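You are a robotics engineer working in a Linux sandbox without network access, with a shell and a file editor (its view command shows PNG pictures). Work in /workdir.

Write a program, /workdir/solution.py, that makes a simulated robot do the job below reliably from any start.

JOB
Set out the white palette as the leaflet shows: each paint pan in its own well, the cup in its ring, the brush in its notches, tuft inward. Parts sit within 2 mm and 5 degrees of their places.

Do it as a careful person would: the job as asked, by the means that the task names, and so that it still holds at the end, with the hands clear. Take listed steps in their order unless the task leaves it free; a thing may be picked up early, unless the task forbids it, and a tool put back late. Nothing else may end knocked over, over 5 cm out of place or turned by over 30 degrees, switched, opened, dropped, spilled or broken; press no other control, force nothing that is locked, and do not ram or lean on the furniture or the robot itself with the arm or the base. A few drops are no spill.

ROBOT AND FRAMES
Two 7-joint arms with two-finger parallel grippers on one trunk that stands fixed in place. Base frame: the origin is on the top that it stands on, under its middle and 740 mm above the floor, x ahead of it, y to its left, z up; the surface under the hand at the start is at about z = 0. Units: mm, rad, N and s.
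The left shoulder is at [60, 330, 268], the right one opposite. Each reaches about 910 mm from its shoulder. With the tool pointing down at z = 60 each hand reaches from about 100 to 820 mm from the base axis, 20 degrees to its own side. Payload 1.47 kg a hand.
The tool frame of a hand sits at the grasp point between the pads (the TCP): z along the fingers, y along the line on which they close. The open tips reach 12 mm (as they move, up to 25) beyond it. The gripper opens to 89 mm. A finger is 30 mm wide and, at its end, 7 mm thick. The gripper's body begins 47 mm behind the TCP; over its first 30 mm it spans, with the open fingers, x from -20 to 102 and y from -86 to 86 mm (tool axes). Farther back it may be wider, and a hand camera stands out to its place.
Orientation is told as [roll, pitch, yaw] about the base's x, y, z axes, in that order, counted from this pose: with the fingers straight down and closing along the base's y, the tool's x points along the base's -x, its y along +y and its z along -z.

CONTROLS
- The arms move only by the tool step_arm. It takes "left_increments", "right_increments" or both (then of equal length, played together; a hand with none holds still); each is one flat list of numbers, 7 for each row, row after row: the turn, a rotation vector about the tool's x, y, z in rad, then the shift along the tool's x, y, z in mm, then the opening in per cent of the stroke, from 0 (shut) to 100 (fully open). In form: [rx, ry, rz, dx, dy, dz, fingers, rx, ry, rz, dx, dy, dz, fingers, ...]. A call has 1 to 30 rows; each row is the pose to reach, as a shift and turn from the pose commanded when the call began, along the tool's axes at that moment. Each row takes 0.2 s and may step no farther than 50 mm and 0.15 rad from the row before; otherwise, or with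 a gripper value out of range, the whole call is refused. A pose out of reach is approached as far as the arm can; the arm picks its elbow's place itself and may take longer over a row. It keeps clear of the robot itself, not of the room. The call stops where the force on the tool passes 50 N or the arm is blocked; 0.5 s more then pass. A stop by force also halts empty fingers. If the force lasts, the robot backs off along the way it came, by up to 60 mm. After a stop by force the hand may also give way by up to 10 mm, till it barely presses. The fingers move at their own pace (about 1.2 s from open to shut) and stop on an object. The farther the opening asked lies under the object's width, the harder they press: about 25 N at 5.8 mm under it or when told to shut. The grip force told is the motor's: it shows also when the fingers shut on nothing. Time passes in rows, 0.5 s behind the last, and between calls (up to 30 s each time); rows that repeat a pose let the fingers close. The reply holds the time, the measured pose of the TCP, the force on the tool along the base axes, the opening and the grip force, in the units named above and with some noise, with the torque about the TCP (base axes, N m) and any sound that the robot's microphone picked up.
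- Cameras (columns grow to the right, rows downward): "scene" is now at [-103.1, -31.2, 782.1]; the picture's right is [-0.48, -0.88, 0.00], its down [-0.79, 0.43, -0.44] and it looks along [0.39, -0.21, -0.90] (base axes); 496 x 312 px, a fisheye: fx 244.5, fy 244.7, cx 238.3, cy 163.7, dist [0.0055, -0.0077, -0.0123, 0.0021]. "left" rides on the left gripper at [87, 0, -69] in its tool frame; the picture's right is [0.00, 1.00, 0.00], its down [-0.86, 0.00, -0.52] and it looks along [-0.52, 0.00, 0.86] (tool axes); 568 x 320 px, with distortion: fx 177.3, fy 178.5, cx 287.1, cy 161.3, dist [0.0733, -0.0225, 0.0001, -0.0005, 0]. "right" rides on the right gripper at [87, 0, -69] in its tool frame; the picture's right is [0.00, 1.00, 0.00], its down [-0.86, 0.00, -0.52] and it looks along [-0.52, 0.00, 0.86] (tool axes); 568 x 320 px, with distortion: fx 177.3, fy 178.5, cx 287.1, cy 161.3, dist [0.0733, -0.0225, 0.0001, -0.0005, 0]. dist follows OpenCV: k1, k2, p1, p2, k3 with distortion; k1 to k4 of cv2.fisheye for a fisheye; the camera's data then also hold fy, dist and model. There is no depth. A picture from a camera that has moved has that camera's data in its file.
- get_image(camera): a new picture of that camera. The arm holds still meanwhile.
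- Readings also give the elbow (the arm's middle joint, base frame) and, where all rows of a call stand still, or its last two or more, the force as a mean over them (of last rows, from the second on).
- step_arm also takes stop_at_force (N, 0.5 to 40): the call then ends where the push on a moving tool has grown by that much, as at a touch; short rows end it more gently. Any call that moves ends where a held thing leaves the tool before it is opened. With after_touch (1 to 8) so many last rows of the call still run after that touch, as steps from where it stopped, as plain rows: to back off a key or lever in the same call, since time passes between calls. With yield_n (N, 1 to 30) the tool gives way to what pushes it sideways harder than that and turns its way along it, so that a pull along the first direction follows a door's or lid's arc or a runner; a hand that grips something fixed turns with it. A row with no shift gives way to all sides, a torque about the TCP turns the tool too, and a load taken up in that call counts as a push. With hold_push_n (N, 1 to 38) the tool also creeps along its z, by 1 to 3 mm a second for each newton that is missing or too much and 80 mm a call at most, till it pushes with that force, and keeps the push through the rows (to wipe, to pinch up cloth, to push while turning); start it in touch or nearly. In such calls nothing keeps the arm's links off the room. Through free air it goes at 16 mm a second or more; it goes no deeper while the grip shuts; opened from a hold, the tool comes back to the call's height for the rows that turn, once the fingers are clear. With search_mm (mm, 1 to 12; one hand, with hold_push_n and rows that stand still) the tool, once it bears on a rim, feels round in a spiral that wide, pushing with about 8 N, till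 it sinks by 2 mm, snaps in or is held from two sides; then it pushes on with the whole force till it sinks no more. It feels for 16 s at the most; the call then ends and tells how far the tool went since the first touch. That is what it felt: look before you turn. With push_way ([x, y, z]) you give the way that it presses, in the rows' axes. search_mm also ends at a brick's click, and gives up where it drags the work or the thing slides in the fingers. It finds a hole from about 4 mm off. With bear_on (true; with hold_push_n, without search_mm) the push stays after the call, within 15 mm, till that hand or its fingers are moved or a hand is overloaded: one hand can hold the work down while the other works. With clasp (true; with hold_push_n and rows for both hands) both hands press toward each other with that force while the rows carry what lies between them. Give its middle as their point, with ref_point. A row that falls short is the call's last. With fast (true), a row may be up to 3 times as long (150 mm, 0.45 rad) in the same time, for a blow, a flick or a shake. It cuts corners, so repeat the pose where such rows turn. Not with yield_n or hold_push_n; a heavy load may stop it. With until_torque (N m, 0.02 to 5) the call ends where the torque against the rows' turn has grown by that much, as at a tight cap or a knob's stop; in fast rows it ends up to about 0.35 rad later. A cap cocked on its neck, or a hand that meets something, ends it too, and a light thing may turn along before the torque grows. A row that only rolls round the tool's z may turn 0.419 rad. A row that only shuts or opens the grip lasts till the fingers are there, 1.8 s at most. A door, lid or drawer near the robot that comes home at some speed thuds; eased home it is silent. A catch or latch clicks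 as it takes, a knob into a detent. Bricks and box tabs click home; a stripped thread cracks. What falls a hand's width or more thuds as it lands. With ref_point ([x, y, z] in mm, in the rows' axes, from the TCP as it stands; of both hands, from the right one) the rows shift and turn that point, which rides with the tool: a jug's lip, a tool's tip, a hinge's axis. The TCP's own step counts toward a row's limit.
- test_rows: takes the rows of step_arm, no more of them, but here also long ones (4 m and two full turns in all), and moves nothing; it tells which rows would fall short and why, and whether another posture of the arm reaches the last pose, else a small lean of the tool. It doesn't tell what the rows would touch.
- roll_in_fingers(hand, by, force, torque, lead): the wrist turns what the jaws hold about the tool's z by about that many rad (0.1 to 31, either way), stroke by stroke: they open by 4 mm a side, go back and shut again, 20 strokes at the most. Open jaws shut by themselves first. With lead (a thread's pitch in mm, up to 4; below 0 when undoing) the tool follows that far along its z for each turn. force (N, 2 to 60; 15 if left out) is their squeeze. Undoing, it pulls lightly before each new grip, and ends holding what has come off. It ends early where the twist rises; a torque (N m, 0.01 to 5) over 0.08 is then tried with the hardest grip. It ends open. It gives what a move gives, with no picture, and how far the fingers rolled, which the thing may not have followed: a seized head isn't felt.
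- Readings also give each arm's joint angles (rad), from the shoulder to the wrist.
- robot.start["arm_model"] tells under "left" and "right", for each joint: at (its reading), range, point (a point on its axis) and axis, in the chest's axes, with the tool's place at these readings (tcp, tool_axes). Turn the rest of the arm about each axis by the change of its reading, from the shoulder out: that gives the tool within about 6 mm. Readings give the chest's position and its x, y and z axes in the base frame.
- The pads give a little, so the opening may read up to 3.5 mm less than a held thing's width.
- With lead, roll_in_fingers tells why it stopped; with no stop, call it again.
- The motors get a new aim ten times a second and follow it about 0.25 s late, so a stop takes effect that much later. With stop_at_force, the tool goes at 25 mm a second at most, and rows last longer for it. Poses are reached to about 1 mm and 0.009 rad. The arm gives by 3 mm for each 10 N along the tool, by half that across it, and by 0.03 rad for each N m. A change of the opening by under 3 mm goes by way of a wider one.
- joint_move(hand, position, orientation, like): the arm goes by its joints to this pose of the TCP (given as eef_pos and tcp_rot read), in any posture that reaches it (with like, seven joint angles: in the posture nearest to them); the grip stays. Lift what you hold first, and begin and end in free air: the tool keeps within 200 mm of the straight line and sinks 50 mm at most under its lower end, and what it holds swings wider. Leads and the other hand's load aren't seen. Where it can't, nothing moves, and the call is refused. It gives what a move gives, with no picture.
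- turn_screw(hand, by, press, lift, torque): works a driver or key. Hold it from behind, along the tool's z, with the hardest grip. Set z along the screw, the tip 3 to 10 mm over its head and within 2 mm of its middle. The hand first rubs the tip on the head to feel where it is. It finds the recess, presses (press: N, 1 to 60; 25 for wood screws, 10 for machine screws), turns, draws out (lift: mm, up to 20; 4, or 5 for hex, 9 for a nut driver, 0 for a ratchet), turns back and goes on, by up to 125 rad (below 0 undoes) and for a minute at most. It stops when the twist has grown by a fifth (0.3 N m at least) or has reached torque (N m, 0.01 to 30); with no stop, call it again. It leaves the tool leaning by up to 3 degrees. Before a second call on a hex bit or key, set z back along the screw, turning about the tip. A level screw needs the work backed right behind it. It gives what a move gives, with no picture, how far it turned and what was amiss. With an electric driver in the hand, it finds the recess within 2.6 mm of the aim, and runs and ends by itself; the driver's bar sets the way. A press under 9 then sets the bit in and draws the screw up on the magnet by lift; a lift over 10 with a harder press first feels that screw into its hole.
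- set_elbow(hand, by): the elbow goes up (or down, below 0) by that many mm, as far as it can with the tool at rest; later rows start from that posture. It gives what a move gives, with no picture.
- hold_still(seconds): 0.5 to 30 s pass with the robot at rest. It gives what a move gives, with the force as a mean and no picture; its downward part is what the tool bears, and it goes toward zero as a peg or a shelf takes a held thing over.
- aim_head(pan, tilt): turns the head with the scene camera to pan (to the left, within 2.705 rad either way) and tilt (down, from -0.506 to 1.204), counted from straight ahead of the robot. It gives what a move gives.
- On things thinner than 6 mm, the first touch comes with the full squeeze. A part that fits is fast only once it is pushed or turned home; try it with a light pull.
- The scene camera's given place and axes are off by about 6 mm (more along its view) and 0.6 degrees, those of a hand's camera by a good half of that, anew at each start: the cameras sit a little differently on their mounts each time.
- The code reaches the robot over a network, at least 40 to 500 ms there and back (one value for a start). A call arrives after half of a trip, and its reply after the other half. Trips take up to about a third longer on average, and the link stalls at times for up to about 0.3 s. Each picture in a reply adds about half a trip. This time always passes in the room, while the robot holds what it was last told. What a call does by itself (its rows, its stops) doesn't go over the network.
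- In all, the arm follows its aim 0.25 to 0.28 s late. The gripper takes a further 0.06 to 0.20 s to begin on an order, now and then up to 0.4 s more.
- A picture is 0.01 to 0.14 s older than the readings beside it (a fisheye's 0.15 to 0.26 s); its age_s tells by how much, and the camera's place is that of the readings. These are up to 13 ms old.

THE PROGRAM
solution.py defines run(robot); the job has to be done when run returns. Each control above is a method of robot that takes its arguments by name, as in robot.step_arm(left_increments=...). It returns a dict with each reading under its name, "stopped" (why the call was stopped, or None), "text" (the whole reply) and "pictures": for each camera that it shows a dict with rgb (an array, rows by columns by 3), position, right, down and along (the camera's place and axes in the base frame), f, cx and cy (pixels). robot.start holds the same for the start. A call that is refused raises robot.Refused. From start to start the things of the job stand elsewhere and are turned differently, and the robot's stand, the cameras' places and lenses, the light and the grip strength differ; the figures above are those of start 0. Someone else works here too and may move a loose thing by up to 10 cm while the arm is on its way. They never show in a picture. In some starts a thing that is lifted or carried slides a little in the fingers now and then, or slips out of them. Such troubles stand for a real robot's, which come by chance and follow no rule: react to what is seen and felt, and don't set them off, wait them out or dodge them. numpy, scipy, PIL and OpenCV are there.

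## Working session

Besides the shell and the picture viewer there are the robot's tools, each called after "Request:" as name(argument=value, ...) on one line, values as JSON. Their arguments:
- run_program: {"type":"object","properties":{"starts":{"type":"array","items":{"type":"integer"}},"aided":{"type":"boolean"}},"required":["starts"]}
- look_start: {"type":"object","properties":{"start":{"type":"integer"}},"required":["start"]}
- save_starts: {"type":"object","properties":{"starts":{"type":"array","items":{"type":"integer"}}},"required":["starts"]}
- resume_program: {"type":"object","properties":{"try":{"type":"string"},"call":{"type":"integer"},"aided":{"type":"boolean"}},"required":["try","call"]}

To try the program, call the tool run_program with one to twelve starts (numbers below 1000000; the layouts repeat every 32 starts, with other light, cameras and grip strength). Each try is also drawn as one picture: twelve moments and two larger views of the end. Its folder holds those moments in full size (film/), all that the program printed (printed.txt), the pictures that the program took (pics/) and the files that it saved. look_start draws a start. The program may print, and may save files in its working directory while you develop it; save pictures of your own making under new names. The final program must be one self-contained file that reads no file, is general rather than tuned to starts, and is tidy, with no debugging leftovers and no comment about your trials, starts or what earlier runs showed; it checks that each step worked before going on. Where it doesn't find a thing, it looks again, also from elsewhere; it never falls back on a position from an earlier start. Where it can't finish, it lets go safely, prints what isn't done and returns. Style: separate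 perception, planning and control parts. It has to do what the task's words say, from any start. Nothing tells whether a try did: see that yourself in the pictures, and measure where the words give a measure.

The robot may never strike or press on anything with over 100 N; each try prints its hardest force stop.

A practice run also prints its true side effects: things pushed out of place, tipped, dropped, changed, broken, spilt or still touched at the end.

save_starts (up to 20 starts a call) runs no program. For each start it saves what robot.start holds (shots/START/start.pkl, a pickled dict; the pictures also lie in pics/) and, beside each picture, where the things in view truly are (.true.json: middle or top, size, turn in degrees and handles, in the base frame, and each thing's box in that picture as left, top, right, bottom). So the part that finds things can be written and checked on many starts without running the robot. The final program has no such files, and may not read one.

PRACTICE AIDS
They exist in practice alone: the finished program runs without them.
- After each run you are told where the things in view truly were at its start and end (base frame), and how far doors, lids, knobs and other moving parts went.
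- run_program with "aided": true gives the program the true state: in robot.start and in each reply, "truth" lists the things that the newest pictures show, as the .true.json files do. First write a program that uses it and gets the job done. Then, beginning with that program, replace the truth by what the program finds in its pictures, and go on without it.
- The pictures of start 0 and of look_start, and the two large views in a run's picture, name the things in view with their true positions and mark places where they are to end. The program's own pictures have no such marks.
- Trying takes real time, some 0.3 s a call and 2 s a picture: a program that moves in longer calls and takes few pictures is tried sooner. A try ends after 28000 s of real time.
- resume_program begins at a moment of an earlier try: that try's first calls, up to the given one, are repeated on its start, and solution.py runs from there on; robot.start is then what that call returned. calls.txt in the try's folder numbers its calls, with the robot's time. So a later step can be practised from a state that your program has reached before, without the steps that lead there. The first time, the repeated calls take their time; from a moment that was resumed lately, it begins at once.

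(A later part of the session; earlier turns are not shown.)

```bash
cd /workdir && cat src/p0_job.py src/p1*.py
```

```text
"""Sets out the watercolour palette as its leaflet shows.

Lengths are in mm and poses are 4x4 matrices. Joint angles are in rad, other angles in degrees.
"""
import contextlib
import copy
import functools
import itertools
from dataclasses import dataclass, field, replace

import cv2
import numpy as np
from numpy.linalg import inv, norm
from scipy import ndimage, optimize, special
from scipy.sparse.csgraph import dijkstra
from scipy.spatial.distance import cdist
from scipy.spatial.transform import Rotation


# ======================================================================================
# Geometry and the job
# ======================================================================================

def pose(x=0.0, y=0.0, z=0.0, yaw=0.0, pitch=0.0):
    matrix = np.eye(4)
    matrix[:3, :3] = Rotation.from_euler("ZY", [yaw, pitch], degrees=True).as_matrix()
    matrix[:3, 3] = x, y, z
    return matrix


def twist(shift, turn):
    """The pose made of a shift and a rotation vector in rad."""
    matrix = np.eye(4)
    matrix[:3, :3] = Rotation.from_rotvec(turn).as_matrix()
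    matrix[:3, 3] = shift
    return matrix


def carry(frame, points):
    return np.asarray(points, float) @ frame[:3, :3].T + frame[:3, 3]


def raised(frame, height):
    return pose(z=height) @ frame


def yaw_of(frame):
    return np.degrees(np.arctan2(frame[1, 0], frame[0, 0]))


def tilt_of(frame):
    return np.degrees(np.arccos(np.clip(frame[2, 2], -1, 1)))


def apart(a, b):
    """Level distance between two poses."""
    return norm(a[:2, 3] - b[:2, 3])


def unit(vectors):
    return vectors / (norm(vectors, axis=-1, keepdims=True) + 1e-12)


def box(length, width, low, high, x=0.0, y=0.0):
    return np.array([(x + i * length / 2, y + j * width / 2, z)
                     for z in (low, high) for i in (-1, 1) for j in (-1, 1)])


def drum(radius, *heights, count=28):
    angles = np.arange(count) * 2 * np.pi / count
    return np.array([(radius * np.cos(a), radius * np.sin(a), z) for z in heights for a in angles])


def spindle(*sections):
    """Points on a round body along x, from its (x, radius) sections."""
    return np.vstack([drum(radius, x, count=12)[:, [2, 0, 1]] for x, radius in sections])


@dataclass(eq=False)
class Kind:
    """The shape of a sort of part and the ways to hold it, in the part's own frame."""
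    layers: list        # convex patches of one colour each, in the order in which they are drawn
    shape: np.ndarray   # corners of its convex hull
    balls: np.ndarray   # spheres (x, y, z, radius) that cover it
    grips: list         # (yaw of the tool, width between the pads)
    alike: list         # yaws that leave the part as it was
    grip_x: float       # where along x it is held
    tips: float         # height of the fingertips in a grip
    top: float
    lying: float = 0.0      # height of its origin when it lies on a flat surface
    sink: float = 0.0       # depth of its seat in the palette
    leeway: tuple = None    # by how much it may be seen off its place: along x, along y, and turned
    shading: float = 1.0    # how far brightness counts beside hue when it is matched to a picture
    rolled: "Kind" = None   # what a toppled part is after the quarter turn that brings its +x side up
    roll: np.ndarray = None     # its frame before that turn, given in the frame after it

    def body(self, frame):
        return carry(frame, self.shape)


PAN = Kind(layers=[box(19, 30, 0, 10.5), box(19, 30, 10.5, 10.5), box(16.6, 27.6, 10.5, 11)],
           shape=box(19, 30, 0, 11), balls=np.array([[0, -6, 5, 14], [0, 6, 5, 14]]),
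           grips=[(90, 19), (0, 30)], alike=[0, 180],
           grip_x=0, tips=5.5, top=10.5, sink=4, leeway=(1.8, 1.8, 7))
CUP = Kind(layers=[drum(20, 26, 34), drum(20, 34), drum(17.8, 34)],
           shape=drum(20, 0, 34), balls=np.array([[0, 0, 17, 26]]),
           grips=[(0, 40)], alike=list(range(0, 360, 30)),
           grip_x=0, tips=14, top=34, sink=5, leeway=(2.2, 2.2, 7), shading=0.2)
BRUSH = Kind(layers=[spindle((56, 3.2), (64, 3.8), (79.5, 0.4)),
                     spindle((-79.5, 2.2), (-62.5, 4.5), (36, 4.5)), spindle((36, 4.5), (56, 3.3))],
             shape=spindle((-79.5, 2.2), (-62.5, 4.5), (64, 4.5), (79.5, 0.4)),
             balls=np.array([[x, 0, 0, 8] for x in range(-75, 76, 15)]),
             grips=[(0, 9), (180, 9)], alike=[0],
             grip_x=-12, tips=-7, top=4.5, lying=4.5, sink=6.5, leeway=(1.05, 1.6, 3), shading=0.15)


def toppled_pan(depth, width, height, rolled, yaw=0):
    shape = box(depth, width, 0, height)
    return Kind(layers=[shape, shape[4:]], shape=shape, balls=np.array([[0, 0, height / 2, 19]]),
                grips=[(0, width), (180, width), (90, depth), (270, depth)], alike=[0],
                grip_x=0, tips=max(height - 13, 5), top=height,
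                rolled=rolled, roll=pose(yaw=yaw) @ pose(height / 2, 0, depth / 2, pitch=-90))


# A pan that has fallen over; on its side or its end it has the paint toward +x.
PAN_ON_SIDE = toppled_pan(11, 30, 19, PAN)
PAN_ON_END = toppled_pan(11, 19, 30, PAN, 90)
PAN_UPTURNED = toppled_pan(19, 30, 11, PAN_ON_SIDE)
TOPPLED = [PAN_UPTURNED, PAN_ON_SIDE, PAN_ON_END]

# Colours in a picture that is balanced on the table; the paints stand in the leaflet's order.
TABLE_COLOUR = np.array([82.0, 104.0, 94.0])
WHITE = np.array([215.0, 220.0, 222.0])
PAINTS = {"yellow": (217, 197, 54), "orange": (222, 108, 56), "red": (189, 62, 64),
          "pink": (220, 122, 168), "purple": (114, 76, 168), "blue": (64, 80, 176),
          "teal": (63, 164, 179), "green": (80, 147, 83), "beige": (200, 172, 126),
          "brown": (97, 65, 55), "grey": (130, 137, 148), "black": (58, 59, 62)}

# The palette's frame lies under its middle, with x toward the ring and y toward the notches.
PLATE_LENGTH, PLATE_WIDTH, PLATE_TOP = 270.0, 150.0, 16.0
WELL_SIZE, PAINT_SIZE = (20.3, 31.3), (16.6, 27.6)
MIXING_WELL = (90.0, 50.0, PLATE_TOP, 68.4, 34.4)
PALETTE_BODY = [box(PLATE_LENGTH, PLATE_WIDTH, 0, PLATE_TOP),
                box(8, 22, 0, 30, -90, 52), box(8, 22, 0, 30, -20, 52),
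                drum(25, 0, 21) + [103, -26, 0]]
PLACES = {name: pose(-112 + 33 * (i % 6), -50 * (i // 6), 12) for i, name in enumerate(PAINTS)}
PLACES.update(cup=pose(103, -26, 16), brush=pose(-43, 52, 28))
# The brush starts on a rest, given here in the brush's frame.
REST_HEIGHT = 15.0
REST_BODY = box(92, 29, -REST_HEIGHT, 2.5, x=-14.5)
KINDS = {**dict.fromkeys(PAINTS, PAN), "cup": CUP, "brush": BRUSH}

HANDS = ("left", "right")
CAMERA_MOUNT = np.array([87.0, 0.0, -69.0])
CAMERA_SLANT = 31.1
TOOL_DOWN = np.diag([-1.0, 1.0, -1.0, 1.0])
STROKE = 89.0


def tip_depth(opening):
    """How far the fingertips reach beyond the TCP."""
    return np.interp(opening, [0, 8, 20, 30, 36, 45, 62, 89],
                     [24.6, 25.1, 25.3, 24.9, 24.6, 23.7, 20.8, 12.2])


def turned_like(kind, found, wanted):
    """Of the poses that a part's symmetry makes the same, the one nearest to the wanted one."""
    yaw = yaw_of(inv(found) @ wanted)
    period = 360 / len(kind.alike)
    return found @ pose(yaw=yaw if kind is CUP else period * round(yaw / period))


def squared(held, meant):
    """A part's pose in the tool's frame after the pads have centred it and turned it square."""
    square = meant.copy()
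    square[[0, 2], 3] = held[[0, 2], 3]
    return square


def difference(a, b):
    """Distance and angle between two poses."""
    offset = inv(a) @ b
    return norm(offset[:3, 3]), np.degrees(Rotation.from_matrix(offset[:3, :3]).magnitude())


def is_near(a, b, distance, angle):
    return all(np.less(difference(a, b), (distance, angle)))


# ======================================================================================
# Perception
# ======================================================================================

# A lens holds a camera's corrections: shift, turn, share of the focal length, centre.
LENS_SPREAD = np.array([3, 3, 7, 0.007, 0.007, 0.007, 0.01, 2, 2])


def finger_blocks(opening):
    """Convex blocks that cover both fingers, in the tool's frame."""
    inner, tip = opening / 2, tip_depth(opening)
    blocks = [box(30, 8, tip - 20, tip, y=inner + 4), box(32, 13, tip - 62, tip - 18, y=inner + 6.5),
              np.vstack([box(38, 16, tip - 62, tip - 44, y=inner + 11), box(38, 56, -88, -78, y=inner / 2 + 34)])]
    return blocks + [block * [1, -1, 1] for block in blocks]


class View:
    """A picture with its camera; for a hand's camera also the tool's pose, its opening and its load."""

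    def __init__(self, picture, lens=None, tool=None, opening=None, load=()):
        self.picture = picture
        self.rgb = picture["rgb"].astype(np.float32)
        self.axes = np.array([picture["right"], picture["down"], picture["along"]])
        self.origin = np.array(picture["position"])
        self.lens = np.zeros(len(LENS_SPREAD)) if lens is None else lens
        self.tool, self.load = tool, list(load)
        self.palette = None     # its pose, if this view gave it
        self.hidden = np.zeros(self.rgb.shape[:2], bool)
        if tool is not None:
            self.hidden = self.cover([carry(tool, block) for block in finger_blocks(opening)], 2)
            self.hidden[-20:] = True

    def seen_in(self, frame):
        """The same view with its camera's place given in another frame."""
        view = copy.copy(self)
        view.origin, view.axes = carry(inv(frame), self.origin), self.axes @ frame[:3, :3]
        return view

    def rays(self, points, lens=None):
        """Points in the camera's frame."""
        lens = self.lens if lens is None else lens
        local = (np.asarray(points, float) - self.origin) @ self.axes.T - lens[:3]
        return local @ Rotation.from_rotvec(lens[3:6]).as_matrix()

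    def optics(self, lens=None):
        lens = self.lens if lens is None else lens
        picture = self.picture
        return (np.array([picture["f"], picture["fy"]]) * (1 + lens[6]),
                np.array([picture["cx"], picture["cy"]]) + lens[7:9])

    def project(self, points, lens=None):
        """Pixels of points; those behind the camera land far outside the picture."""
        ray, k = self.rays(points, lens), self.picture["dist"]
        if self.picture["model"] == "fisheye":
            angle = np.arctan2(norm(ray[..., :2], axis=-1, keepdims=True), ray[..., 2:])
            flat = unit(ray[..., :2]) * angle * np.polyval([*k[3::-1], 1], np.minimum(angle, 1.3) ** 2)
        else:
            flat = ray[..., :2] / np.maximum(ray[..., 2:], 1.0)
            square = np.minimum((flat ** 2).sum(-1, keepdims=True), 3.2)
            skew = np.array([k[3], k[2]])
            flat = flat * (np.polyval([k[4], k[1], k[0], 1], square) + 2 * (flat @ skew)[..., None]) + square * skew
        focal, centre = self.optics(lens)
        return flat * focal + centre

    def straighten(self, pixels):
        """Where a pinhole camera would show these pixels of a hand's camera."""
        focal, centre = self.optics()
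        flat = ((pixels - centre) / focal)[:, None]
        return cv2.undistortPoints(flat, np.eye(3), np.asarray(self.picture["dist"], float))[:, 0] * focal[0]

    def pinhole(self, points):
        ray = self.rays(points)
        return ray[:, :2] / np.maximum(ray[:, 2:], 1.0) * self.optics()[0][0]

    def cover(self, bodies, margin=0):
        """Mask of the pixels that convex bodies cover."""
        mask = np.zeros(self.rgb.shape[:2], np.uint8)
        for body in bodies:
            corners = np.clip(self.project(body), -3000, 3000).round().astype(np.int32)
            cv2.fillConvexPoly(mask, cv2.convexHull(corners), 1)
        return cv2.dilate(mask, cv2.getStructuringElement(cv2.MORPH_ELLIPSE, (2 * margin + 1,) * 2)) > 0

    def sample(self, image, points):
        """An image's values at a grid of points; zero outside the picture."""
        pixels = np.clip(self.project(points), -9, 9999).astype(np.float32)
        return cv2.remap(image.astype(np.float32), pixels[..., 0], pixels[..., 1], cv2.INTER_LINEAR)

    def shows(self, points):
        return self.sample(~self.hidden, np.reshape(points, (1, -1, 3)))[0] > 0.99

    def table_share(self, points):
        return self.sample(self.table, np.reshape(points, (1, -1, 3))).mean()

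    def shows_bare(self, corners):
        """Whether an area of the table is bare, as far as the fingers and their load leave it in sight."""
        area = self.cover([corners], 2) & ~self.hidden & ~self.cover(self.load, 4)
        return self.table[area].sum() >= 0.8 * area.sum()

    def surroundings(self, reach, cell):
        """A grid over the table below the camera."""
        return Grid(self.origin[:2] - reach, self.origin[:2] + reach, cell)

    def range_to(self, frame):
        return norm(frame[:3, 3] - self.origin)

    def table(self):
        """Mask of the bare green table."""
        level = np.log(cv2.GaussianBlur(self.rgb, (0, 0), 1.0) + 4)
        green = level[..., 1] - (level[..., 0] + level[..., 2]) / 2
        warmth = level[..., 0] - level[..., 2]
        mask = (green > 0.085) & (green < 0.27) & (level[..., 1] > np.log(26)) & ~self.hidden
        return mask & (abs(warmth - np.median(warmth[mask])) < 0.13) if mask.any() else mask

    def balanced(self):
        """The picture with its colour cast and exposure taken out by the table's colour."""
        return self.rgb * TABLE_COLOUR / np.median(self.rgb[self.table], axis=0) if self.table.any() else self.rgb

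    def white(self):
        """Mask of what is bright and colourless."""
        colours = self.balanced
        return (colours.min(axis=2) > 125) & (np.ptp(colours, axis=2) < 0.16 * colours.max(axis=2)) & ~self.hidden

    def white_warmth(self):
        return np.median(tone(self.balanced[self.white])[:, 1]) if self.white.any() else 0.0

    def paleness(self):
        return np.log(cv2.GaussianBlur(self.balanced.min(axis=2), (0, 0), 0.5) + 15)

    def spline(self):
        return ndimage.spline_filter(self.rgb.mean(axis=2, dtype=float))


class Grid:
    """A level grid of points over the table: rows along x, columns along y."""

    def __init__(self, low, high, cell):
        self.low, self.cell = np.array(low, float), cell
        self.xy = np.stack(np.meshgrid(*[np.arange(a, b, cell) for a, b in zip(low, high)], indexing="ij"), -1)
        self.shape = self.xy.shape[:2]

    def at(self, height):
        return np.dstack([self.xy, np.full(self.shape, height)])

    def read(self, values, points):
        """The values of the cells under points."""
        cells = np.clip(((points[..., :2] - self.low) / self.cell).round().astype(int), 0, np.array(self.shape) - 1)
        return values[cells[..., 0], cells[..., 1]]

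    def footprint(self, body, margin=0.0):
        mask = np.zeros(self.shape, np.uint8)
        corners = cv2.convexHull(((body[:, :2] - self.low) / self.cell)[:, ::-1].round().astype(np.int32))
        cv2.fillConvexPoly(mask, corners, 1)
        cv2.polylines(mask, [corners], True, 1, 1 + 2 * round(margin / self.cell))
        return mask > 0


# ---- Parts ---------------------------------------------------------------------------

ON_SURFACE = (8, 8, 0, 0, 0, 25)
AT_ANY_HEIGHT = (8, 8, 10, 0, 0, 25)


@dataclass
class Fit:
    pose: np.ndarray
    colours: np.ndarray     # of the kind's layers
    score: float            # share of the patch's contrast that the shape explains

    @property
    def tone(self):
        """Of the last layer, which for a pan is its paint."""
        return tone(self.colours[-1])


def weigh(kind, differences):
    return differences - (1 - kind.shading) * differences.mean(axis=1, keepdims=True)


class Patch:
    """The pixels of a view on and around a part, and the background behind it."""

    def __init__(self, view, kind, frame, blur, band, masked):
        self.view = view
        bodies = [carry(frame, layer) for layer in kind.layers]
        usable = ~(view.hidden | view.cover(masked, 1))
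        body = view.cover(bodies, band - 1)
        rows, columns = np.nonzero(view.cover(bodies, band) & usable)
        image = cv2.GaussianBlur(view.balanced, (0, 0), blur) if blur else view.balanced
        outside = (usable & ~body).astype(np.float32)
        spread = cv2.GaussianBlur(np.dstack([image * outside[..., None], outside]), (0, 0), 3)[rows, columns]
        self.seen = image[rows, columns]
        self.background = (spread[:, :3] + 1e-3 * TABLE_COLOUR) / (spread[:, 3:] + 1e-3)
        self.size = len(rows)
        self.pixels = view.straighten(np.c_[columns, rows].astype(float)) if self.size else None

    def match(self, kind, frame, softness):
        """Draws the part with the colours that fit best; gives what is left over, and the colours."""
        shares = np.ones((self.size, 1))
        for layer in kind.layers:
            corners = self.view.pinhole(carry(frame, layer))
            corners = corners[cv2.convexHull(corners.astype(np.float32), returnPoints=False)[:, 0]]
            inward = unit(np.roll(corners, -1, axis=0) - corners) @ [[0, 1], [-1, 0]]
            depth = (self.pixels @ inward.T - (corners * inward).sum(1)).min(axis=1, keepdims=True)
            covered = special.ndtr(depth / softness)
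            shares = np.hstack([shares * (1 - covered), covered])
        wanted = self.seen - shares[:, :1] * self.background
        expected = np.outer(np.arange(shares.shape[1]) > 0, 0.75 * WHITE)
        colours = np.linalg.solve(shares.T @ shares + 0.1 * np.eye(len(expected)), shares.T @ wanted + 0.1 * expected)
        return weigh(kind, wanted - shares @ colours), colours[1:]


def fit_part(kind, views, guess, spread=ON_SURFACE, axes=None, masked=(), rough=True):
    """Moves a part's pose until its drawing matches the views; None if they don't show it.

    spread tells how far it may shift along and turn about the axes (its own, unless given).
    """
    spread = np.array(spread, float)
    spread[3] *= kind is not BRUSH
    spread[5] *= kind is not CUP
    free = np.flatnonzero(spread)
    pivot = guess.copy()
    pivot[:3, :3] = (guess if axes is None else axes)[:3, :3]
    pivot[:3, 3] = carry(guess, [0, 0, kind.top])
    hold = inv(pivot) @ guess

    def placed(x):
        change = np.zeros(6)
        change[free] = x[:-1]
        return pivot @ twist(change[:3], np.radians(change[3:])) @ hold

    def errors(x):
        frame = placed(x)
        left = [patch.match(kind, frame, np.hypot(x[-1], blur))[0].ravel() / 12 for patch in patches]
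        return np.concatenate(left + [x[:-1] / spread[free], [(x[-1] - 0.9) * 4]])

    x = np.r_[np.zeros(len(free)), 0.9]
    for blur, band in [(2.0, 7), (0.8, 4), (0, 3)][0 if rough else 1:]:
        patches = [Patch(view, kind, placed(x), blur, band, masked) for view in views]
        patches = [patch for patch in patches if patch.size > 40]
        if not patches:
            return None
        slopes = lambda x: optimize.approx_fprime(x, errors, 0.02)
        x = optimize.least_squares(errors, x, slopes, loss="soft_l1", ftol=1e-3, max_nfev=12).x
    matches = [patch.match(kind, placed(x), abs(x[-1])) for patch in patches]
    left = sum((rest ** 2).sum() for rest, _ in matches)
    contrast = sum((weigh(kind, patch.seen - patch.background) ** 2).sum() for patch in patches)
    return Fit(placed(x), np.median([colours for _, colours in matches], axis=0), 1 - left / contrast)


def tone(rgb):
    """Lightness, warmth and greenness of colours, scaled so that distances tell paints apart."""
    red, green, blue = np.moveaxis(np.log(np.maximum(rgb, 0) + 15), -1, 0)
    return np.stack([(red + green + blue) / 4, red - blue, 2 * green - red - blue], -1).astype(np.float32)


PAINT_TONES = tone(np.array(list(PAINTS.values())))


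def blobs(grid, mask, least_area):
    """Centre, direction, length and width of each connected region of a mask."""
    labels, _ = ndimage.label(mask)
    for label, window in enumerate(ndimage.find_objects(labels), 1):
        cells = grid.xy[window][labels[window] == label]
        if len(cells) * grid.cell ** 2 >= least_area:
            centre = cells.mean(axis=0)
            _, sizes, (along, _) = np.linalg.svd(cells - centre, full_matrices=False)
            yield centre, along, *(sizes * np.sqrt(12 / len(cells)))


def suggest_pans(view, grid, height):
    """Poses of patches that have a paint's colour and about its size."""
    points = grid.at(height + PAN.top)
    tones = tone(view.sample(cv2.GaussianBlur(view.balanced, (0, 0), 0.6), points))
    references = np.vstack([PAINT_TONES, tone(np.array([TABLE_COLOUR * 0.6, TABLE_COLOUR, TABLE_COLOUR * 1.5, WHITE]))])
    nearest = np.argmin([((tones - reference) ** 2).sum(-1) for reference in references], axis=0)
    nearest[view.sample(~view.hidden, points) < 0.99] = -1
    if height:
        nearest[(nearest == list(PAINTS).index("grey")) & ~is_bluish(tones, [view])] = -1
    found = []
    for index in range(len(PAINTS)):
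        mask = ndimage.binary_opening(nearest == index, np.ones((4, 4)))
        found += [pose(*centre, height, np.degrees(np.arctan2(along[1], along[0])) + 90)
                  for centre, along, length, width in blobs(grid, mask, 150) if 16 < length < 48 and width < 36]
    return found


def suggest_cups(view, grid, height):
    """Poses of blue rings as wide as the cup's rim."""
    tones = tone(view.sample(view.balanced, grid.at(height + CUP.top)))
    blue = np.clip(-tones[..., 1] - 0.15, 0, 0.25)
    radius = norm(np.indices((25, 25)) - 12, axis=0) * grid.cell
    rim, inside = (radius > 17) & (radius < 21), radius < 13
    score = cv2.filter2D(blue, -1, (rim / rim.sum() - inside / inside.sum()).astype(np.float32))
    peaks = (score == ndimage.maximum_filter(score, 21)) & (score > 0.06)
    return [pose(*xy, height) for xy in grid.xy[peaks][np.argsort(-score[peaks])[:3]]]


def suggest_brushes(view, grid, height):
    """Poses of slim red bars as long as the handle, each way round."""
    tones = tone(view.sample(view.balanced, grid.at(height)))
    mask = (tones[..., 2] < -0.3) & (tones[..., 1] > 0.15)
    return [pose(*(centre + 21 * way), height, np.degrees(np.arctan2(way[1], way[0])))
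            for centre, along, length, width in blobs(grid, mask, 450) if 85 < length < 150 and width < 20
            for way in (along, -along)]


def seam_contrast(kind, view, places, yaw):
    """How well a view shows, at each of some places, a box with a bright top and a dark seam round it; 1 at best."""
    x, y, z = kind.shape.max(axis=0)
    levels = []
    for margin in (-2.0, 2.2):
        points = [point for share in (-0.7, -0.25, 0.25, 0.7) for sign in (-1, 1)
                  for point in [(sign * (x + margin), share * y, z), (share * x, sign * (y + margin), z)]]
        levels.append(view.sample(view.paleness, places[:, None] + carry(pose(yaw=yaw), points)))
    return np.clip((levels[0] - levels[1]) / 0.1, -2, 1).mean(axis=1)


def suggest_toppled(kind, views, places):
    """How well all views show a toppled pan at the best of some places, and its pose."""
    yaws = range(0, 180, 12)
    scores = np.mean([[seam_contrast(kind, view, places, yaw) for yaw in yaws] for view in views], axis=0)
    turn, place = np.unravel_index(scores.argmax(), scores.shape)
    return scores.max(), pose(*places[place], yaws[turn])


def paint_ahead(kind, views, frame):
    """Of the two poses of a toppled pan that look alike from above, the one with the darker side toward +x."""
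    def paleness(turned):
        view = max(views, key=lambda view: unit(view.origin - turned[:3, 3]) @ turned[:3, 0])
        points = box(0, 8, 0.35 * kind.top, 0.65 * kind.top, x=kind.shape[:, 0].max())
        return np.median(view.sample(view.paleness, carry(turned, points)[None]))

    return min(frame, frame @ pose(yaw=180), key=paleness)


SUGGEST = {PAN: suggest_pans, CUP: suggest_cups, BRUSH: suggest_brushes}


def paint_distances(tones):
    """How far a tone is from each paint, allowing for cameras that show colours paler or more vivid."""
    distances = [norm(PAINT_TONES * [1, vivid, vivid] - tones, axis=1) for vivid in (0.8, 1.0, 1.2, 1.4)]
    return dict(zip(PAINTS, np.min(distances, axis=0)))


def nearest_paint(tones):
    return min(paint_distances(tones).items(), key=lambda item: item[1])[0]


def could_be(name, fit):
    """Whether no other paint is much nearer to the colour seen."""
    distances = paint_distances(fit.tone)
    return name not in PAINTS or distances[name] < min(distances.values()) + 0.15


def is_bluish(tones, views):
    """Grey paint is a little bluer than the white plate, which tells it from shadows and empty wells."""
    return tones[..., 1] < np.median([view.white_warmth for view in views]) - 0.035


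def is_convincing(kind, fit, on_plate=()):
    """Whether a fitted shape has the colours of its kind; on_plate are its views if it lies on the palette."""
    if fit is None or fit.score < 0.6:
        return False
    if kind is PAN:
        _, rim, paint = fit.colours
        name = nearest_paint(fit.tone)
        if paint_distances(fit.tone)[name] > 0.48:
            return False
        if on_plate:
            return name != "grey" or is_bluish(fit.tone, on_plate)
        if name in ("grey", "black") and (paint.max() > min(rim.min() - 25, 175) or norm(fit.tone[1:]) > 0.22):
            return False
        return 70 < rim.min() and rim.max() < 380 and np.ptp(rim) < 0.22 * rim.max()
    if kind is CUP:
        _, rim, inside = tone(fit.colours)
        return fit.colours[1].min() > 40 and rim[1] < min(-0.25, inside[1] - 0.15) and abs(inside[2]) < 0.2
    _, handle, ferrule = tone(fit.colours)
    return handle[2] < -0.3 and ferrule[1] > 0.2 and ferrule[2] > -0.05
```

```bash
cd /workdir && cat src/p2*.py src/p3*.py
```

```text
# ---- The palette ---------------------------------------------------------------------

def palette_edges():
    """Points on the plate's outline, its wells' rims and the paints' borders, the way to their dark side, and names."""
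    rectangles = [("outline", 0, 0, PLATE_TOP, PLATE_LENGTH, PLATE_WIDTH), ("well", *MIXING_WELL)]
    for name in PAINTS:
        x, y, z = PLACES[name][:3, 3]
        rectangles += [("well", x, y, PLATE_TOP, *WELL_SIZE), (name, x, y, z + PAN.top, *PAINT_SIZE)]
    points, normals, names = [], [], []
    for name, x, y, z, *size in rectangles:
        for axis, sign in itertools.product((0, 1), (-1, 1)):
            across, along = np.eye(3)[axis] * sign, np.eye(3)[1 - axis]
            for share in np.linspace(-0.5, 0.5, round(size[1 - axis] / 5) + 1)[1:-1]:
                points.append([x, y, z] + across * size[axis] / 2 + along * share * size[1 - axis])
                normals.append(across if name == "outline" else -across)
                names.append(name)
    return np.array(points), np.array(normals), np.array(names)


EDGE_POINTS, EDGE_NORMALS, EDGE_NAMES = palette_edges()
ON_OUTLINE, ON_PAINT = EDGE_NAMES == "outline", np.isin(EDGE_NAMES, list(PAINTS))


@dataclass
class Edges:
    """The palette's edge points that a view should show, and the steps in brightness found for them."""
    chosen: np.ndarray      # indices of the points
    points: np.ndarray      # in the palette's frame
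    pixels: np.ndarray      # of the steps
    across: np.ndarray      # their directions
    found: np.ndarray
    noise: np.ndarray       # in pixels

    def misses(self, view, frame, lens):
        return ((view.project(carry(frame, self.points), lens) - self.pixels) * self.across).sum(1)


@dataclass
class PaletteFit:
    pose: np.ndarray
    lens: np.ndarray
    holds: bool = False
    marks: int = 0          # number of points inside the outline that lie on an edge
    doubt: float = np.inf   # how far the edges leave the pose open, in mm


def find_edges(view, frame, lens, reach, scene):
    """Searches across the palette's edges for the step from bright to dark."""
    points, normals = carry(frame, EDGE_POINTS), EDGE_NORMALS @ frame[:3, :3].T
    pixels = view.project(points, lens)
    along = unit(view.project(points + 0.1 * np.cross([0, 0, 1], normals), lens) - pixels)
    across = along @ [[0, 1], [-1, 0]]
    across *= np.sign(((view.project(points + 0.1 * normals, lens) - pixels) * across).sum(1, keepdims=True))
    side = ON_OUTLINE * ((view.project(points * [1, 1, 0], lens) - pixels) * across).sum(1)
    steps = np.arange(-reach - 2, reach + 2.01, 0.25)
    lines = pixels[:, None] + steps[:, None] * across[:, None]

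    def is_clear(bodies):
        mask = (view.hidden | view.cover(bodies, 1)).astype(np.uint8)
        return ~ndimage.map_coordinates(mask, lines.T[::-1], order=0, cval=1).any(axis=0)

    standing, pans = scene.covering(view, frame)
    expected = np.where(ON_PAINT, np.isin(EDGE_NAMES, list(scene.seated)), is_clear(pans)) & is_clear(standing)
    steep = unit(view.origin - points)[:, 2] > np.where(ON_PAINT, 0.5, 0.35)
    chosen = np.flatnonzero(expected & steep & ((side < 2) | (side > reach + 2)))
    strips = lines[chosen, :, None] + np.array([[-1], [0], [1]]) * along[chosen, None, None]
    profiles = ndimage.map_coordinates(view.spline, strips.T[::-1], mode="nearest", prefilter=False).mean(axis=0).T
    fall = -4 * ndimage.gaussian_filter1d(profiles, 1.5, axis=1, order=1)
    peak = fall[:, 8:-8].argmax(axis=1) + 8
    before, top, after = (fall[np.arange(len(chosen)), peak + i] for i in (-1, 0, 1))
    offsets = steps[peak] + 0.125 * (before - after) / (before - 2 * top + after - 1e-9)
    found = (top > np.where(ON_OUTLINE & (side < 2), 8, 2.5)[chosen]) & (top >= before) & (top >= after)
    # A side of the plate that shows only as a sliver blurs into one step with the top's edge.
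    lowered = EDGE_POINTS - np.outer((side > 0) & (side < 2), [0, 0, PLATE_TOP / 2])
    return Edges(chosen, lowered[chosen], pixels[chosen] + offsets[:, None] * across[chosen], across[chosen],
                 found, np.where(ON_PAINT | (side > 0), 0.8, 0.3)[chosen])


def fit_palette(views, guess, scene, reaches=(3, 2, 1.5), free_lens=False):
    """Moves the palette's pose, and the views' common lens if it is free, until its edges match."""
    spread = np.r_[10, 10, 0.1, LENS_SPREAD if free_lens else []]
    x = np.r_[0, 0, 0, views[0].lens if free_lens else []]

    def state(x):
        return guess @ pose(x[0], x[1], 0, np.degrees(x[2])), x[3:] if free_lens else None

    def misses(x):
        return np.concatenate([edges.misses(view, *state(x)) for view, edges in zip(views, seen)])

    for reach in reaches:
        seen = [find_edges(view, *state(x), reach, scene) for view in views]
        found, noise = np.concatenate([(edges.found, edges.noise) for edges in seen], axis=1)
        if found.sum() < 15:
            return PaletteFit(guess, views[0].lens)
        slopes = optimize.approx_fprime(x, misses, spread * 1e-3) * spread
        miss, step = misses(x), np.zeros(len(x))
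        for _ in range(12):
            weights = found / (noise ** 2 + ((miss + slopes @ step) * 1.5 / reach) ** 2)
            normal = slopes.T @ (weights[:, None] * slopes) + np.eye(len(x))
            step = -np.linalg.solve(normal, slopes.T @ (weights * miss) + x / spread)
        x = x + step * spread
    fit = PaletteFit(*state(x), holds=True, doubt=10 * np.sqrt(np.diag(inv(normal))[:2].max()))
    for view, edges in zip(views, seen):
        hit = edges.found & (abs(edges.misses(view, *state(x))) < 0.6 + edges.noise)
        outer, inner = hit[ON_OUTLINE[edges.chosen]], hit[~ON_OUTLINE[edges.chosen]]
        fit.holds &= outer.sum() >= 0.65 * len(outer) - 1 and inner.sum() >= 0.5 * len(inner) - 1
        fit.marks += inner.sum()
    return fit


def suggest_palettes(view, grid):
    """Poses of white rectangles of the plate's size with table around them, the likeliest first."""
    points = grid.at(PLATE_TOP)
    contrast = view.sample(view.white, points) - view.sample(view.table, points)
    half = round(180 / grid.cell)
    offsets = (np.indices((2 * half + 1,) * 2).transpose(1, 2, 0) - half) * grid.cell
    yaws, scores = np.arange(0, 180, 3), []
    for yaw in yaws:
        depth = (np.array([PLATE_LENGTH, PLATE_WIDTH]) / 2 - abs(offsets @ pose(yaw=yaw)[:2, :2])).min(-1)
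        kernel = np.tanh(depth / 3) * np.where(depth > 0, 0.3 + np.exp(-abs(depth) / 12), depth > -22)
        scores.append(cv2.filter2D(contrast, -1, (kernel / abs(kernel).sum()).astype(np.float32),
                                   borderType=cv2.BORDER_CONSTANT))
    best = np.max(scores, axis=0)
    peaks = (best == ndimage.maximum_filter(best, 25)) & (best > 0.35)
    found = zip(best[peaks], grid.xy[peaks], yaws[np.argmax(scores, axis=0)[peaks]])
    return [pose(*xy, 0, yaw) for _, xy, yaw in sorted(found, key=lambda peak: -peak[0])]


# ---- The room and what lies in it ----------------------------------------------------

FAR = 80.0
DIRECTIONS = np.array([pose(yaw=yaw, pitch=-rise)[:3, 0] for rise in (-25, 0, 20, 45, 70)
                       for yaw in np.arange(0, 360, 22.5)] + [[0, 0, 1], [0, 0, -1]])


class Solid:
    """A convex obstacle, held as the planes that enclose it."""

    def __init__(self, corners, frame=np.eye(4)):
        corners = carry(frame, corners)
        self.normals = DIRECTIONS @ frame[:3, :3].T
        self.offsets = (corners @ self.normals.T).max(axis=0)
        self.low, self.high = corners.min(axis=0), corners.max(axis=0)


def gaps(solids, balls):
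    """How far each sphere (x, y, z, radius) is from the nearest solid, up to FAR."""
    centres, radii = balls.reshape(-1, 4)[:, :3], balls.reshape(-1, 4)[:, 3]
    lows, highs = centres.T - radii - FAR, centres.T + radii + FAR
    result = np.full(len(radii), FAR)
    for solid in solids:
        near = np.flatnonzero((lows < solid.high[:, None]).all(axis=0) & (highs > solid.low[:, None]).all(axis=0))
        outside = (centres[near] @ solid.normals.T - solid.offsets).max(axis=1)
        result[near] = np.minimum(result[near], outside - radii[near])
    return result.reshape(balls.shape[:-1])


TABLE = Solid(box(4000, 4000, -50, 0))
LOW_CLUTTER = Solid(box(4000, 4000, -50, 20))
HEAD_POST = [Solid(drum(48, 0, 25)), Solid(box(76, 56, 0, 290)), Solid(drum(90, 720, 880), pose(-120)),
             Solid(np.vstack([box(76, 56, 230, 290), box(60, 56, 720, 720, x=-120)]))]
LEAFLET_HEIGHT, LEAFLET_LEAN, LEAFLETS_BEYOND = 272.0, 96.0, 300.0


class Room:
    """The walls and the standing leaflets, judged by where the bare table has been seen."""

    def __init__(self):
        self.grid = Grid((-200, -1000), (950, 1400), 5)
        self.bare = np.zeros(self.grid.shape, bool)
        self.flat = np.zeros(self.grid.shape, bool)
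        self.tall = self.back = self.left = self.solids = None

    def add(self, view):
        points = self.grid.at(0)
        table = cv2.morphologyEx(view.table.astype(np.uint8), cv2.MORPH_CLOSE, np.ones((2, 2)))
        table = cv2.erode(table, cv2.getStructuringElement(cv2.MORPH_ELLIPSE, (7, 7)))
        self.bare |= (view.sample(table, points) > 0.99) & (unit(view.origin - points)[..., 2] > 0.45)
        self.rebuild()

    def rebuild(self):
        x, y = self.grid.xy[:, 0, 0], self.grid.xy[0, :, 1]
        table = ndimage.binary_opening(self.bare, np.ones((4, 4)))
        self.back, self.left = x[table.any(axis=1)].max() - 5, y[table.any(axis=0)].max() - 5
        unknown = ndimage.binary_opening(~(self.bare | self.flat), np.ones((15, 15)))
        self.tall = unknown & (x > LEAFLETS_BEYOND)[:, None]
        self.solids = [Solid(box(200, 4000, -50, 2000, x=self.back + 100)),
                       Solid(box(4000, 200, -50, 2000, y=self.left + 100))]
        fronts = x[self.tall.argmax(axis=0)].reshape(-1, 6).min(axis=1) - 5
        feet = ndimage.minimum_filter1d(np.where(y[::6] < self.left - 30, fronts, self.back), 3)
        for side, front, foot in zip(y[::6], fronts, feet):
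            if side < self.left - 30 and front < self.back - 60:
                ridge = max(front, foot + LEAFLET_LEAN)
                step = LEAFLET_HEIGHT * np.clip((front - foot) / LEAFLET_LEAN, 0, 1)
                section = [(front, 0), (front, step), (ridge, LEAFLET_HEIGHT), (self.back, LEAFLET_HEIGHT), (self.back, 0)]
                self.solids.append(Solid([(a, side + b, z) for a, z in section for b in (-4, 29)]))

    def is_open(self, frame):
        """Whether a place lies on the table and clear of the leaflets."""
        inside = frame[0, 3] < self.back and frame[1, 3] < self.left
        return inside and not self.grid.read(self.tall, carry(frame, drum(20, 0))).all()


SAME_THING = 18.0   # sightings that lie nearer together show one part


@dataclass(eq=False)
class Thing:
    """A loose part."""
    kind: Kind
    pose: np.ndarray
    seen_from: float = np.inf                       # range of the view that gave the pose
    tones: list = field(default_factory=list)       # of a pan's paint, one for each sighting

    @property
    def body(self):
        return self.kind.body(self.pose)

    @property
    def tone(self):
        return np.median(self.tones, axis=0)


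class Scene:
    """All that is known of the room, the palette and the parts."""

    def __init__(self):
        self.room = Room()
        self.palette = self.rest = None
        self.things = []
        self.seated = set()

    def place(self, name):
        return self.palette @ PLACES[name]

    def is_over_palette(self, frame):
        if self.palette is None:
            return False
        offset = (inv(self.palette) @ frame)[:2, 3]
        return all(abs(offset) < np.array([PLATE_LENGTH, PLATE_WIDTH]) / 2)

    def is_on_rest(self, thing):
        is_raised = thing.kind is BRUSH and thing.pose[2, 3] > 10 and not self.is_over_palette(thing.pose)
        return is_raised and (self.rest is None or apart(self.rest, thing.pose) < 50)

    def move(self, thing, frame):
        thing.pose = frame
        if self.is_on_rest(thing):
            self.rest = frame

    def bodies(self, kind, frame):
        """The known bodies beside a part of this kind that is seen at a pose."""
        bodies = [thing.body for thing in self.things if thing.kind is not kind or apart(thing.pose, frame) > SAME_THING]
        bodies += [KINDS[name].body(self.place(name)) for name in self.seated]
        return bodies + ([] if kind is BRUSH or self.rest is None else [carry(self.rest, REST_BODY)])

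    def solids(self, without=None):
        """The low obstacles: the palette, the parts and the brush's rest."""
        solids = [Solid(thing.kind.shape, thing.pose) for thing in self.things if thing is not without]
        if self.rest is not None and not (without and self.is_on_rest(without)):
            solids.append(Solid(REST_BODY, self.rest))
        if self.palette is not None:
            solids += [Solid(body, self.palette) for body in PALETTE_BODY]
            solids += [Solid(KINDS[name].shape, self.place(name)) for name in self.seated]
        return solids

    def covering(self, view, frame):
        """The bodies that may hide edges of the palette, were it at this pose; the seated pans apart."""
        seated = {name: KINDS[name].body(frame @ PLACES[name]) for name in self.seated}
        standing = [carry(frame, body) for body in PALETTE_BODY[1:]] + [thing.body for thing in self.things]
        return (standing + view.load + [body for name, body in seated.items() if name not in PAINTS],
                [body for name, body in seated.items() if name in PAINTS])

    def move_palette(self, frame):
        for thing in self.things:
            if self.is_over_palette(thing.pose):
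                thing.pose = frame @ inv(self.palette) @ thing.pose
        self.palette = frame
        self.room.flat |= self.room.grid.footprint(carry(frame, PALETTE_BODY[0]), 10)
        self.room.rebuild()

    def find_palette(self, view, free_lens=False):
        """Looks for the palette all over a view."""
        guesses = [guess for guess in suggest_palettes(view, view.surroundings(450, 4))
                   if guess[0, 3] < self.room.back - 180 and guess[1, 3] < self.room.left - 60]
        fits = [fit_palette([view], guess @ pose(yaw=yaw), self, (8, 6, 4, 3, 2, 1.5), free_lens)
                for guess in guesses[:4] for yaw in (0, 180)]
        fits = [fit for fit in fits if fit.holds and fit.marks > 15 and fit.doubt < (9 if free_lens else 1)]
        if fits:
            self.move_palette(max(fits, key=lambda fit: fit.marks).pose)
        return bool(fits)

    def follow_palette(self, view):
        """Takes the palette's pose from a calibrated view, if the view gives it."""
        if view.shows(carry(self.palette, EDGE_POINTS)).mean() < 0.2:
            return
        fit = fit_palette([view], self.palette, self)
        if not fit.holds and self.find_palette(view):
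            fit = fit_palette([view], self.palette, self)
        if fit.holds and fit.marks > 8 and fit.doubt < 0.35:
            self.move_palette(fit.pose)
            view.palette = fit.pose

    def sightings(self, kind, view, on_palette):
        """Fits of the parts of a kind that a view shows on the table or on the palette, the best first."""
        height = PLATE_TOP + kind.lying if on_palette else REST_HEIGHT if kind is BRUSH else 0
        fits = [self.fit_loose(kind, view, guess) for guess in SUGGEST[kind](view, view.surroundings(340, 2), height)
                if self.is_over_palette(guess) == on_palette and self.is_worth_fitting(kind, guess, view)]
        return sorted((fit for fit in fits if self.is_real(kind, fit, view)), key=lambda fit: -fit.score)

    def fit_loose(self, kind, view, guess, spread=ON_SURFACE):
        return fit_part(kind, [view], guess, spread, masked=self.bodies(kind, guess) + view.load)

    def is_real(self, kind, fit, view):
        """Whether a fit shows a part; dull colours abound, so a pan on the table must have table around it."""
        if fit and kind.rolled:
            return seam_contrast(kind, view, fit.pose[None, :3, 3], yaw_of(fit.pose))[0] > 0.5
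        on_palette = bool(fit) and self.is_over_palette(fit.pose)
        if not is_convincing(kind, fit, [view] * on_palette):
            return False
        if on_palette or kind is not PAN:
            return True
        body, width = kind.body(fit.pose), max(1, round(530 / view.range_to(fit.pose)))
        known = self.bodies(kind, fit.pose) + view.load + [carry(self.palette, PALETTE_BODY[0])]
        ring = view.cover([body], 2 + 2 * width) & ~(view.cover([body], 1 + width) | view.hidden | view.cover(known, 2))
        is_dull = nearest_paint(fit.tone) in ("beige", "brown", "grey", "black")
        return view.table[ring].sum() >= (0.82 if is_dull else 0.5) * ring.sum()

    def find_parts(self, view):
        """Drops the things that a view shows to be gone, and notes those that it shows on the table."""
        self.things = [thing for thing in self.things if not self.is_gone(thing, view)]
        for kind in (CUP, BRUSH, PAN):
            for fit in self.sightings(kind, view, False)[:None if kind is PAN else 1]:
                self.note(kind, fit, view)

    def find_on_palette(self, name, view):
        """The pose in the palette's frame at which a view shows a part lying on the palette, or None."""
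        frames = [inv(self.palette) @ fit.pose for fit in self.sightings(KINDS[name], view, True) if could_be(name, fit)]
        return next((frame for frame in frames if self.can_lie_at(name, frame)), None)

    def fixtures(self):
        """All known bodies that stand on the table or on the plate."""
        return self.bodies(None, self.palette) + [carry(self.palette, body) for body in PALETTE_BODY[1:]]

    def likeliest_toppled(self, views, around, reach):
        """Score, pose and kind of the toppled pan that views show best near a pose."""
        places = Grid(around[:2, 3] - reach, around[:2, 3] + reach, 2).at(0).reshape(-1, 3)
        places[:, 2] = [(PLATE_TOP - 1) * self.is_over_palette(pose(*place)) for place in places]
        places = places[gaps([Solid(body) for body in self.fixtures()], np.c_[places, np.zeros(len(places))]) > 4]
        suggestions = [(*suggest_toppled(kind, views, places), kind) for kind in TOPPLED if len(places)]
        return max(suggestions, key=lambda suggestion: suggestion[0], default=(0, None, None))

    def white_boxes(self, view):
        """Places on the table where a single view seems to show a toppled pan."""
        grid = view.surroundings(340, 2)
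        white = (view.sample(view.white, grid.at(PLATE_TOP)) > 0.5) & ~grid.footprint(carry(self.palette, PALETTE_BODY[0]), 6)
        places = [pose(*centre) for centre, _, length, _ in blobs(grid, white, 120) if length < 50]
        return [place for place in places if self.is_worth_fitting(PAN_UPTURNED, place, view)
                and view.table_share(carry(place, drum(32, 0))) > 0.4 and self.likeliest_toppled([view], place, 16)[0] > 0.85]

    def find_toppled(self, name, views, around):
        """Notes a pan under this name if views from several sides show one that has fallen over near a pose."""
        score, guess, kind = self.likeliest_toppled(views, around, 48)
        fit = score > 0.76 and fit_part(kind, views, guess, AT_ANY_HEIGHT, masked=self.fixtures(), rough=False)
        debug('toppled', score, kind and TOPPLED.index(kind), kind and guess[:3, 3], fit and (fit.pose[:3, 3], yaw_of(fit.pose), fit.colours.round().tolist()))
        if fit and fit.colours[-1].min() > 140 and np.ptp(fit.colours[-1]) < 30:
            height = np.clip(fit.pose[2, 3], PLATE_TOP - PAN.sink, PLATE_TOP) * self.is_over_palette(guess)
            frame = paint_ahead(kind, views, raised(fit.pose, height - fit.pose[2, 3]))
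            self.things.append(Thing(kind, frame, 0, [tone(np.array(PAINTS[name]))]))

    @staticmethod
    def is_gone(thing, view):
        points = carry(thing.pose, box(16, 6, thing.kind.top / 2, thing.kind.top))
        return view.range_to(thing.pose) < 520 and view.table_share(points) > 0.9

    def is_worth_fitting(self, kind, guess, view):
        top = carry(guess, [0, 0, kind.top])
        if view.range_to(guess) > 520 or unit(view.origin - top)[2] < 0.45 or not self.room.is_open(guess):
            return False
        if not view.shows(kind.body(guess)).mean() > 0.7:
            return False
        if not self.is_over_palette(guess) and view.table_share(carry(guess, drum(40, 0))) < 0.2:
            return False
        return kind is BRUSH or not view.sample(view.cover(self.bodies(kind, guess) + view.load), top[None, None])[0, 0]

    def note(self, kind, fit, view):
        """Merges a sighting with the thing that is known there."""
        known = [thing for thing in self.things if thing.kind is kind and apart(thing.pose, fit.pose) <= SAME_THING]
        thing = known[0] if known else Thing(kind, fit.pose)
        self.things = [other for other in self.things if other not in known] + [thing]
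        if view.range_to(fit.pose) < max(1.2 * thing.seen_from, 260):
            self.move(thing, turned_like(kind, fit.pose, thing.pose))
            thing.seen_from = view.range_to(fit.pose)
        thing.tones.append(fit.tone)
        self.room.flat |= self.room.grid.footprint(thing.body, 10)

    def confirms(self, thing, fit, view):
        """Whether a fit in a close view shows a known thing; for a pan a good fit in its own colour will do."""
        if thing.kind is not PAN or fit is None:
            return self.is_real(thing.kind, fit, view)
        change = norm(fit.tone - thing.tone)
        if self.is_real(PAN, fit, view):
            return change < 0.6 or nearest_paint(fit.tone) == nearest_paint(thing.tone)
        return change < 0.3 and fit.score > 0.75 and not self.is_over_palette(fit.pose)

    def measure(self, thing, view):
        """Takes a thing's pose from a close view; if the view doesn't show it, the thing is forgotten."""
        fit = self.fit_loose(thing.kind, view, thing.pose)
        if fit and thing.kind is BRUSH and not self.is_over_palette(fit.pose):
            free = self.fit_loose(BRUSH, view, fit.pose, AT_ANY_HEIGHT) or fit
            height = min((BRUSH.lying, REST_HEIGHT), key=lambda height: abs(height - free.pose[2, 3]))
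            fit = self.fit_loose(BRUSH, view, raised(free.pose, height - free.pose[2, 3]))
        if not self.confirms(thing, fit, view):
            self.things.remove(thing)
            return False
        # A brush on the palette was measured from several sides, which is more exact.
        if not (thing.kind is BRUSH and self.is_over_palette(thing.pose) and is_near(thing.pose, fit.pose, 4, 4)):
            self.move(thing, fit.pose)
        return True

    def fit_on_palette(self, name, views, guess, spread):
        """Fits a part in the palette's frame; None if the views don't show it there."""
        kind, views = KINDS[name], [view.seen_in(view.palette) for view in views]
        others = [KINDS[other].body(PLACES[other]) for other in self.seated - {name}]
        fit = fit_part(kind, views, guess, spread, masked=others, rough=kind is BRUSH or guess is not PLACES[name])
        debug('fit', name, len(views), fit and ((inv(PLACES[name]) @ fit.pose)[:3, 3], np.array(difference(PLACES[name], fit.pose)), float(round(fit.score, 2)), bool(is_convincing(kind, fit, views)), fit.colours.round().astype(int).tolist()))
        return fit if is_convincing(kind, fit, views) and self.can_lie_at(name, fit.pose) else None

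    def can_lie_at(self, name, frame):
        """Whether a part at a pose in the palette's frame would neither float nor be sunk in anything."""
        others = [Solid(KINDS[other].shape, PLACES[other]) for other in self.seated - {name}]
        core = carry(frame, np.vstack([box(15, 26, 4, 8), box(15, 0, 4, 8)]))
        is_free = name not in PAINTS or gaps(others, np.c_[core, np.zeros(len(core))]).min() > 0
        return is_free and 7 < frame[2, 3] - KINDS[name].lying < 36

    @staticmethod
    def is_in_place(name, fit):
        kind, place = KINDS[name], PLACES[name]
        if not (fit and could_be(name, fit)):
            return False
        x, y, height = abs(fit.pose - place)[:3, 3]
        _, angle = difference(place, turned_like(kind, fit.pose, place))
        return height < 3.2 and all(np.less((x, y, angle), kind.leeway))

    def note_on_palette(self, name, fit):
        """Notes a part that lies on the palette as loose, even if it seems to have dropped into its place."""
        kind = KINDS[name]
        frame = raised(fit.pose, max(PLATE_TOP - PAN.sink - fit.pose[2, 3], 0))
        if self.is_in_place(name, fit):
            frame = turned_like(kind, PLACES[name], fit.pose)
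        self.things.append(Thing(kind, self.palette @ frame, 0, [fit.tone]))

    def unseat(self, name, frame):
        """Notes a pan as lying loose at a pose in the palette's frame."""
        self.seated.remove(name)
        self.things.append(Thing(PAN, self.palette @ frame, 0, [tone(np.array(PAINTS[name]))]))

    def judge(self, name, views):
        """Measures a seated part in views from several sides; if it is out of place, it counts as loose again."""
        fit = self.fit_on_palette(name, views, PLACES[name], AT_ANY_HEIGHT)
        if not self.is_in_place(name, fit):
            self.seated.remove(name)
            if fit:
                self.note_on_palette(name, fit)

    def pick_up(self, thing):
        """Forgets a thing that has been taken, and with it the sightings that fit no part."""
        named = self.named().values()
        self.things = [other for other in self.things if other in named and other is not thing]

    def named(self):
        """The loose things by name; each paint goes to one pan at most."""
        names = [name for name in PAINTS if name not in self.seated]
        pans = [thing for thing in self.things if thing.kind in (PAN, *TOPPLED)]
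        result = {}
        if names and pans:
            seen = [paint_distances(pan.tone) for pan in pans]
            distances = np.array([[column[name] for column in seen] for name in names])
            costs = np.minimum(distances, 0.45) + [0.04 / len(pan.tones) for pan in pans]
            result = {names[i]: pans[j] for i, j in zip(*optimize.linear_sum_assignment(costs))
                      if distances[i, j] < min(0.45, distances[:, j].min() + 0.12)}
        for name in ("cup", "brush"):
            fitting = [thing for thing in self.things if thing.kind is KINDS[name]]
            if fitting and name not in self.seated:
                result[name] = max(fitting, key=lambda thing: len(thing.tones))
        return result
```

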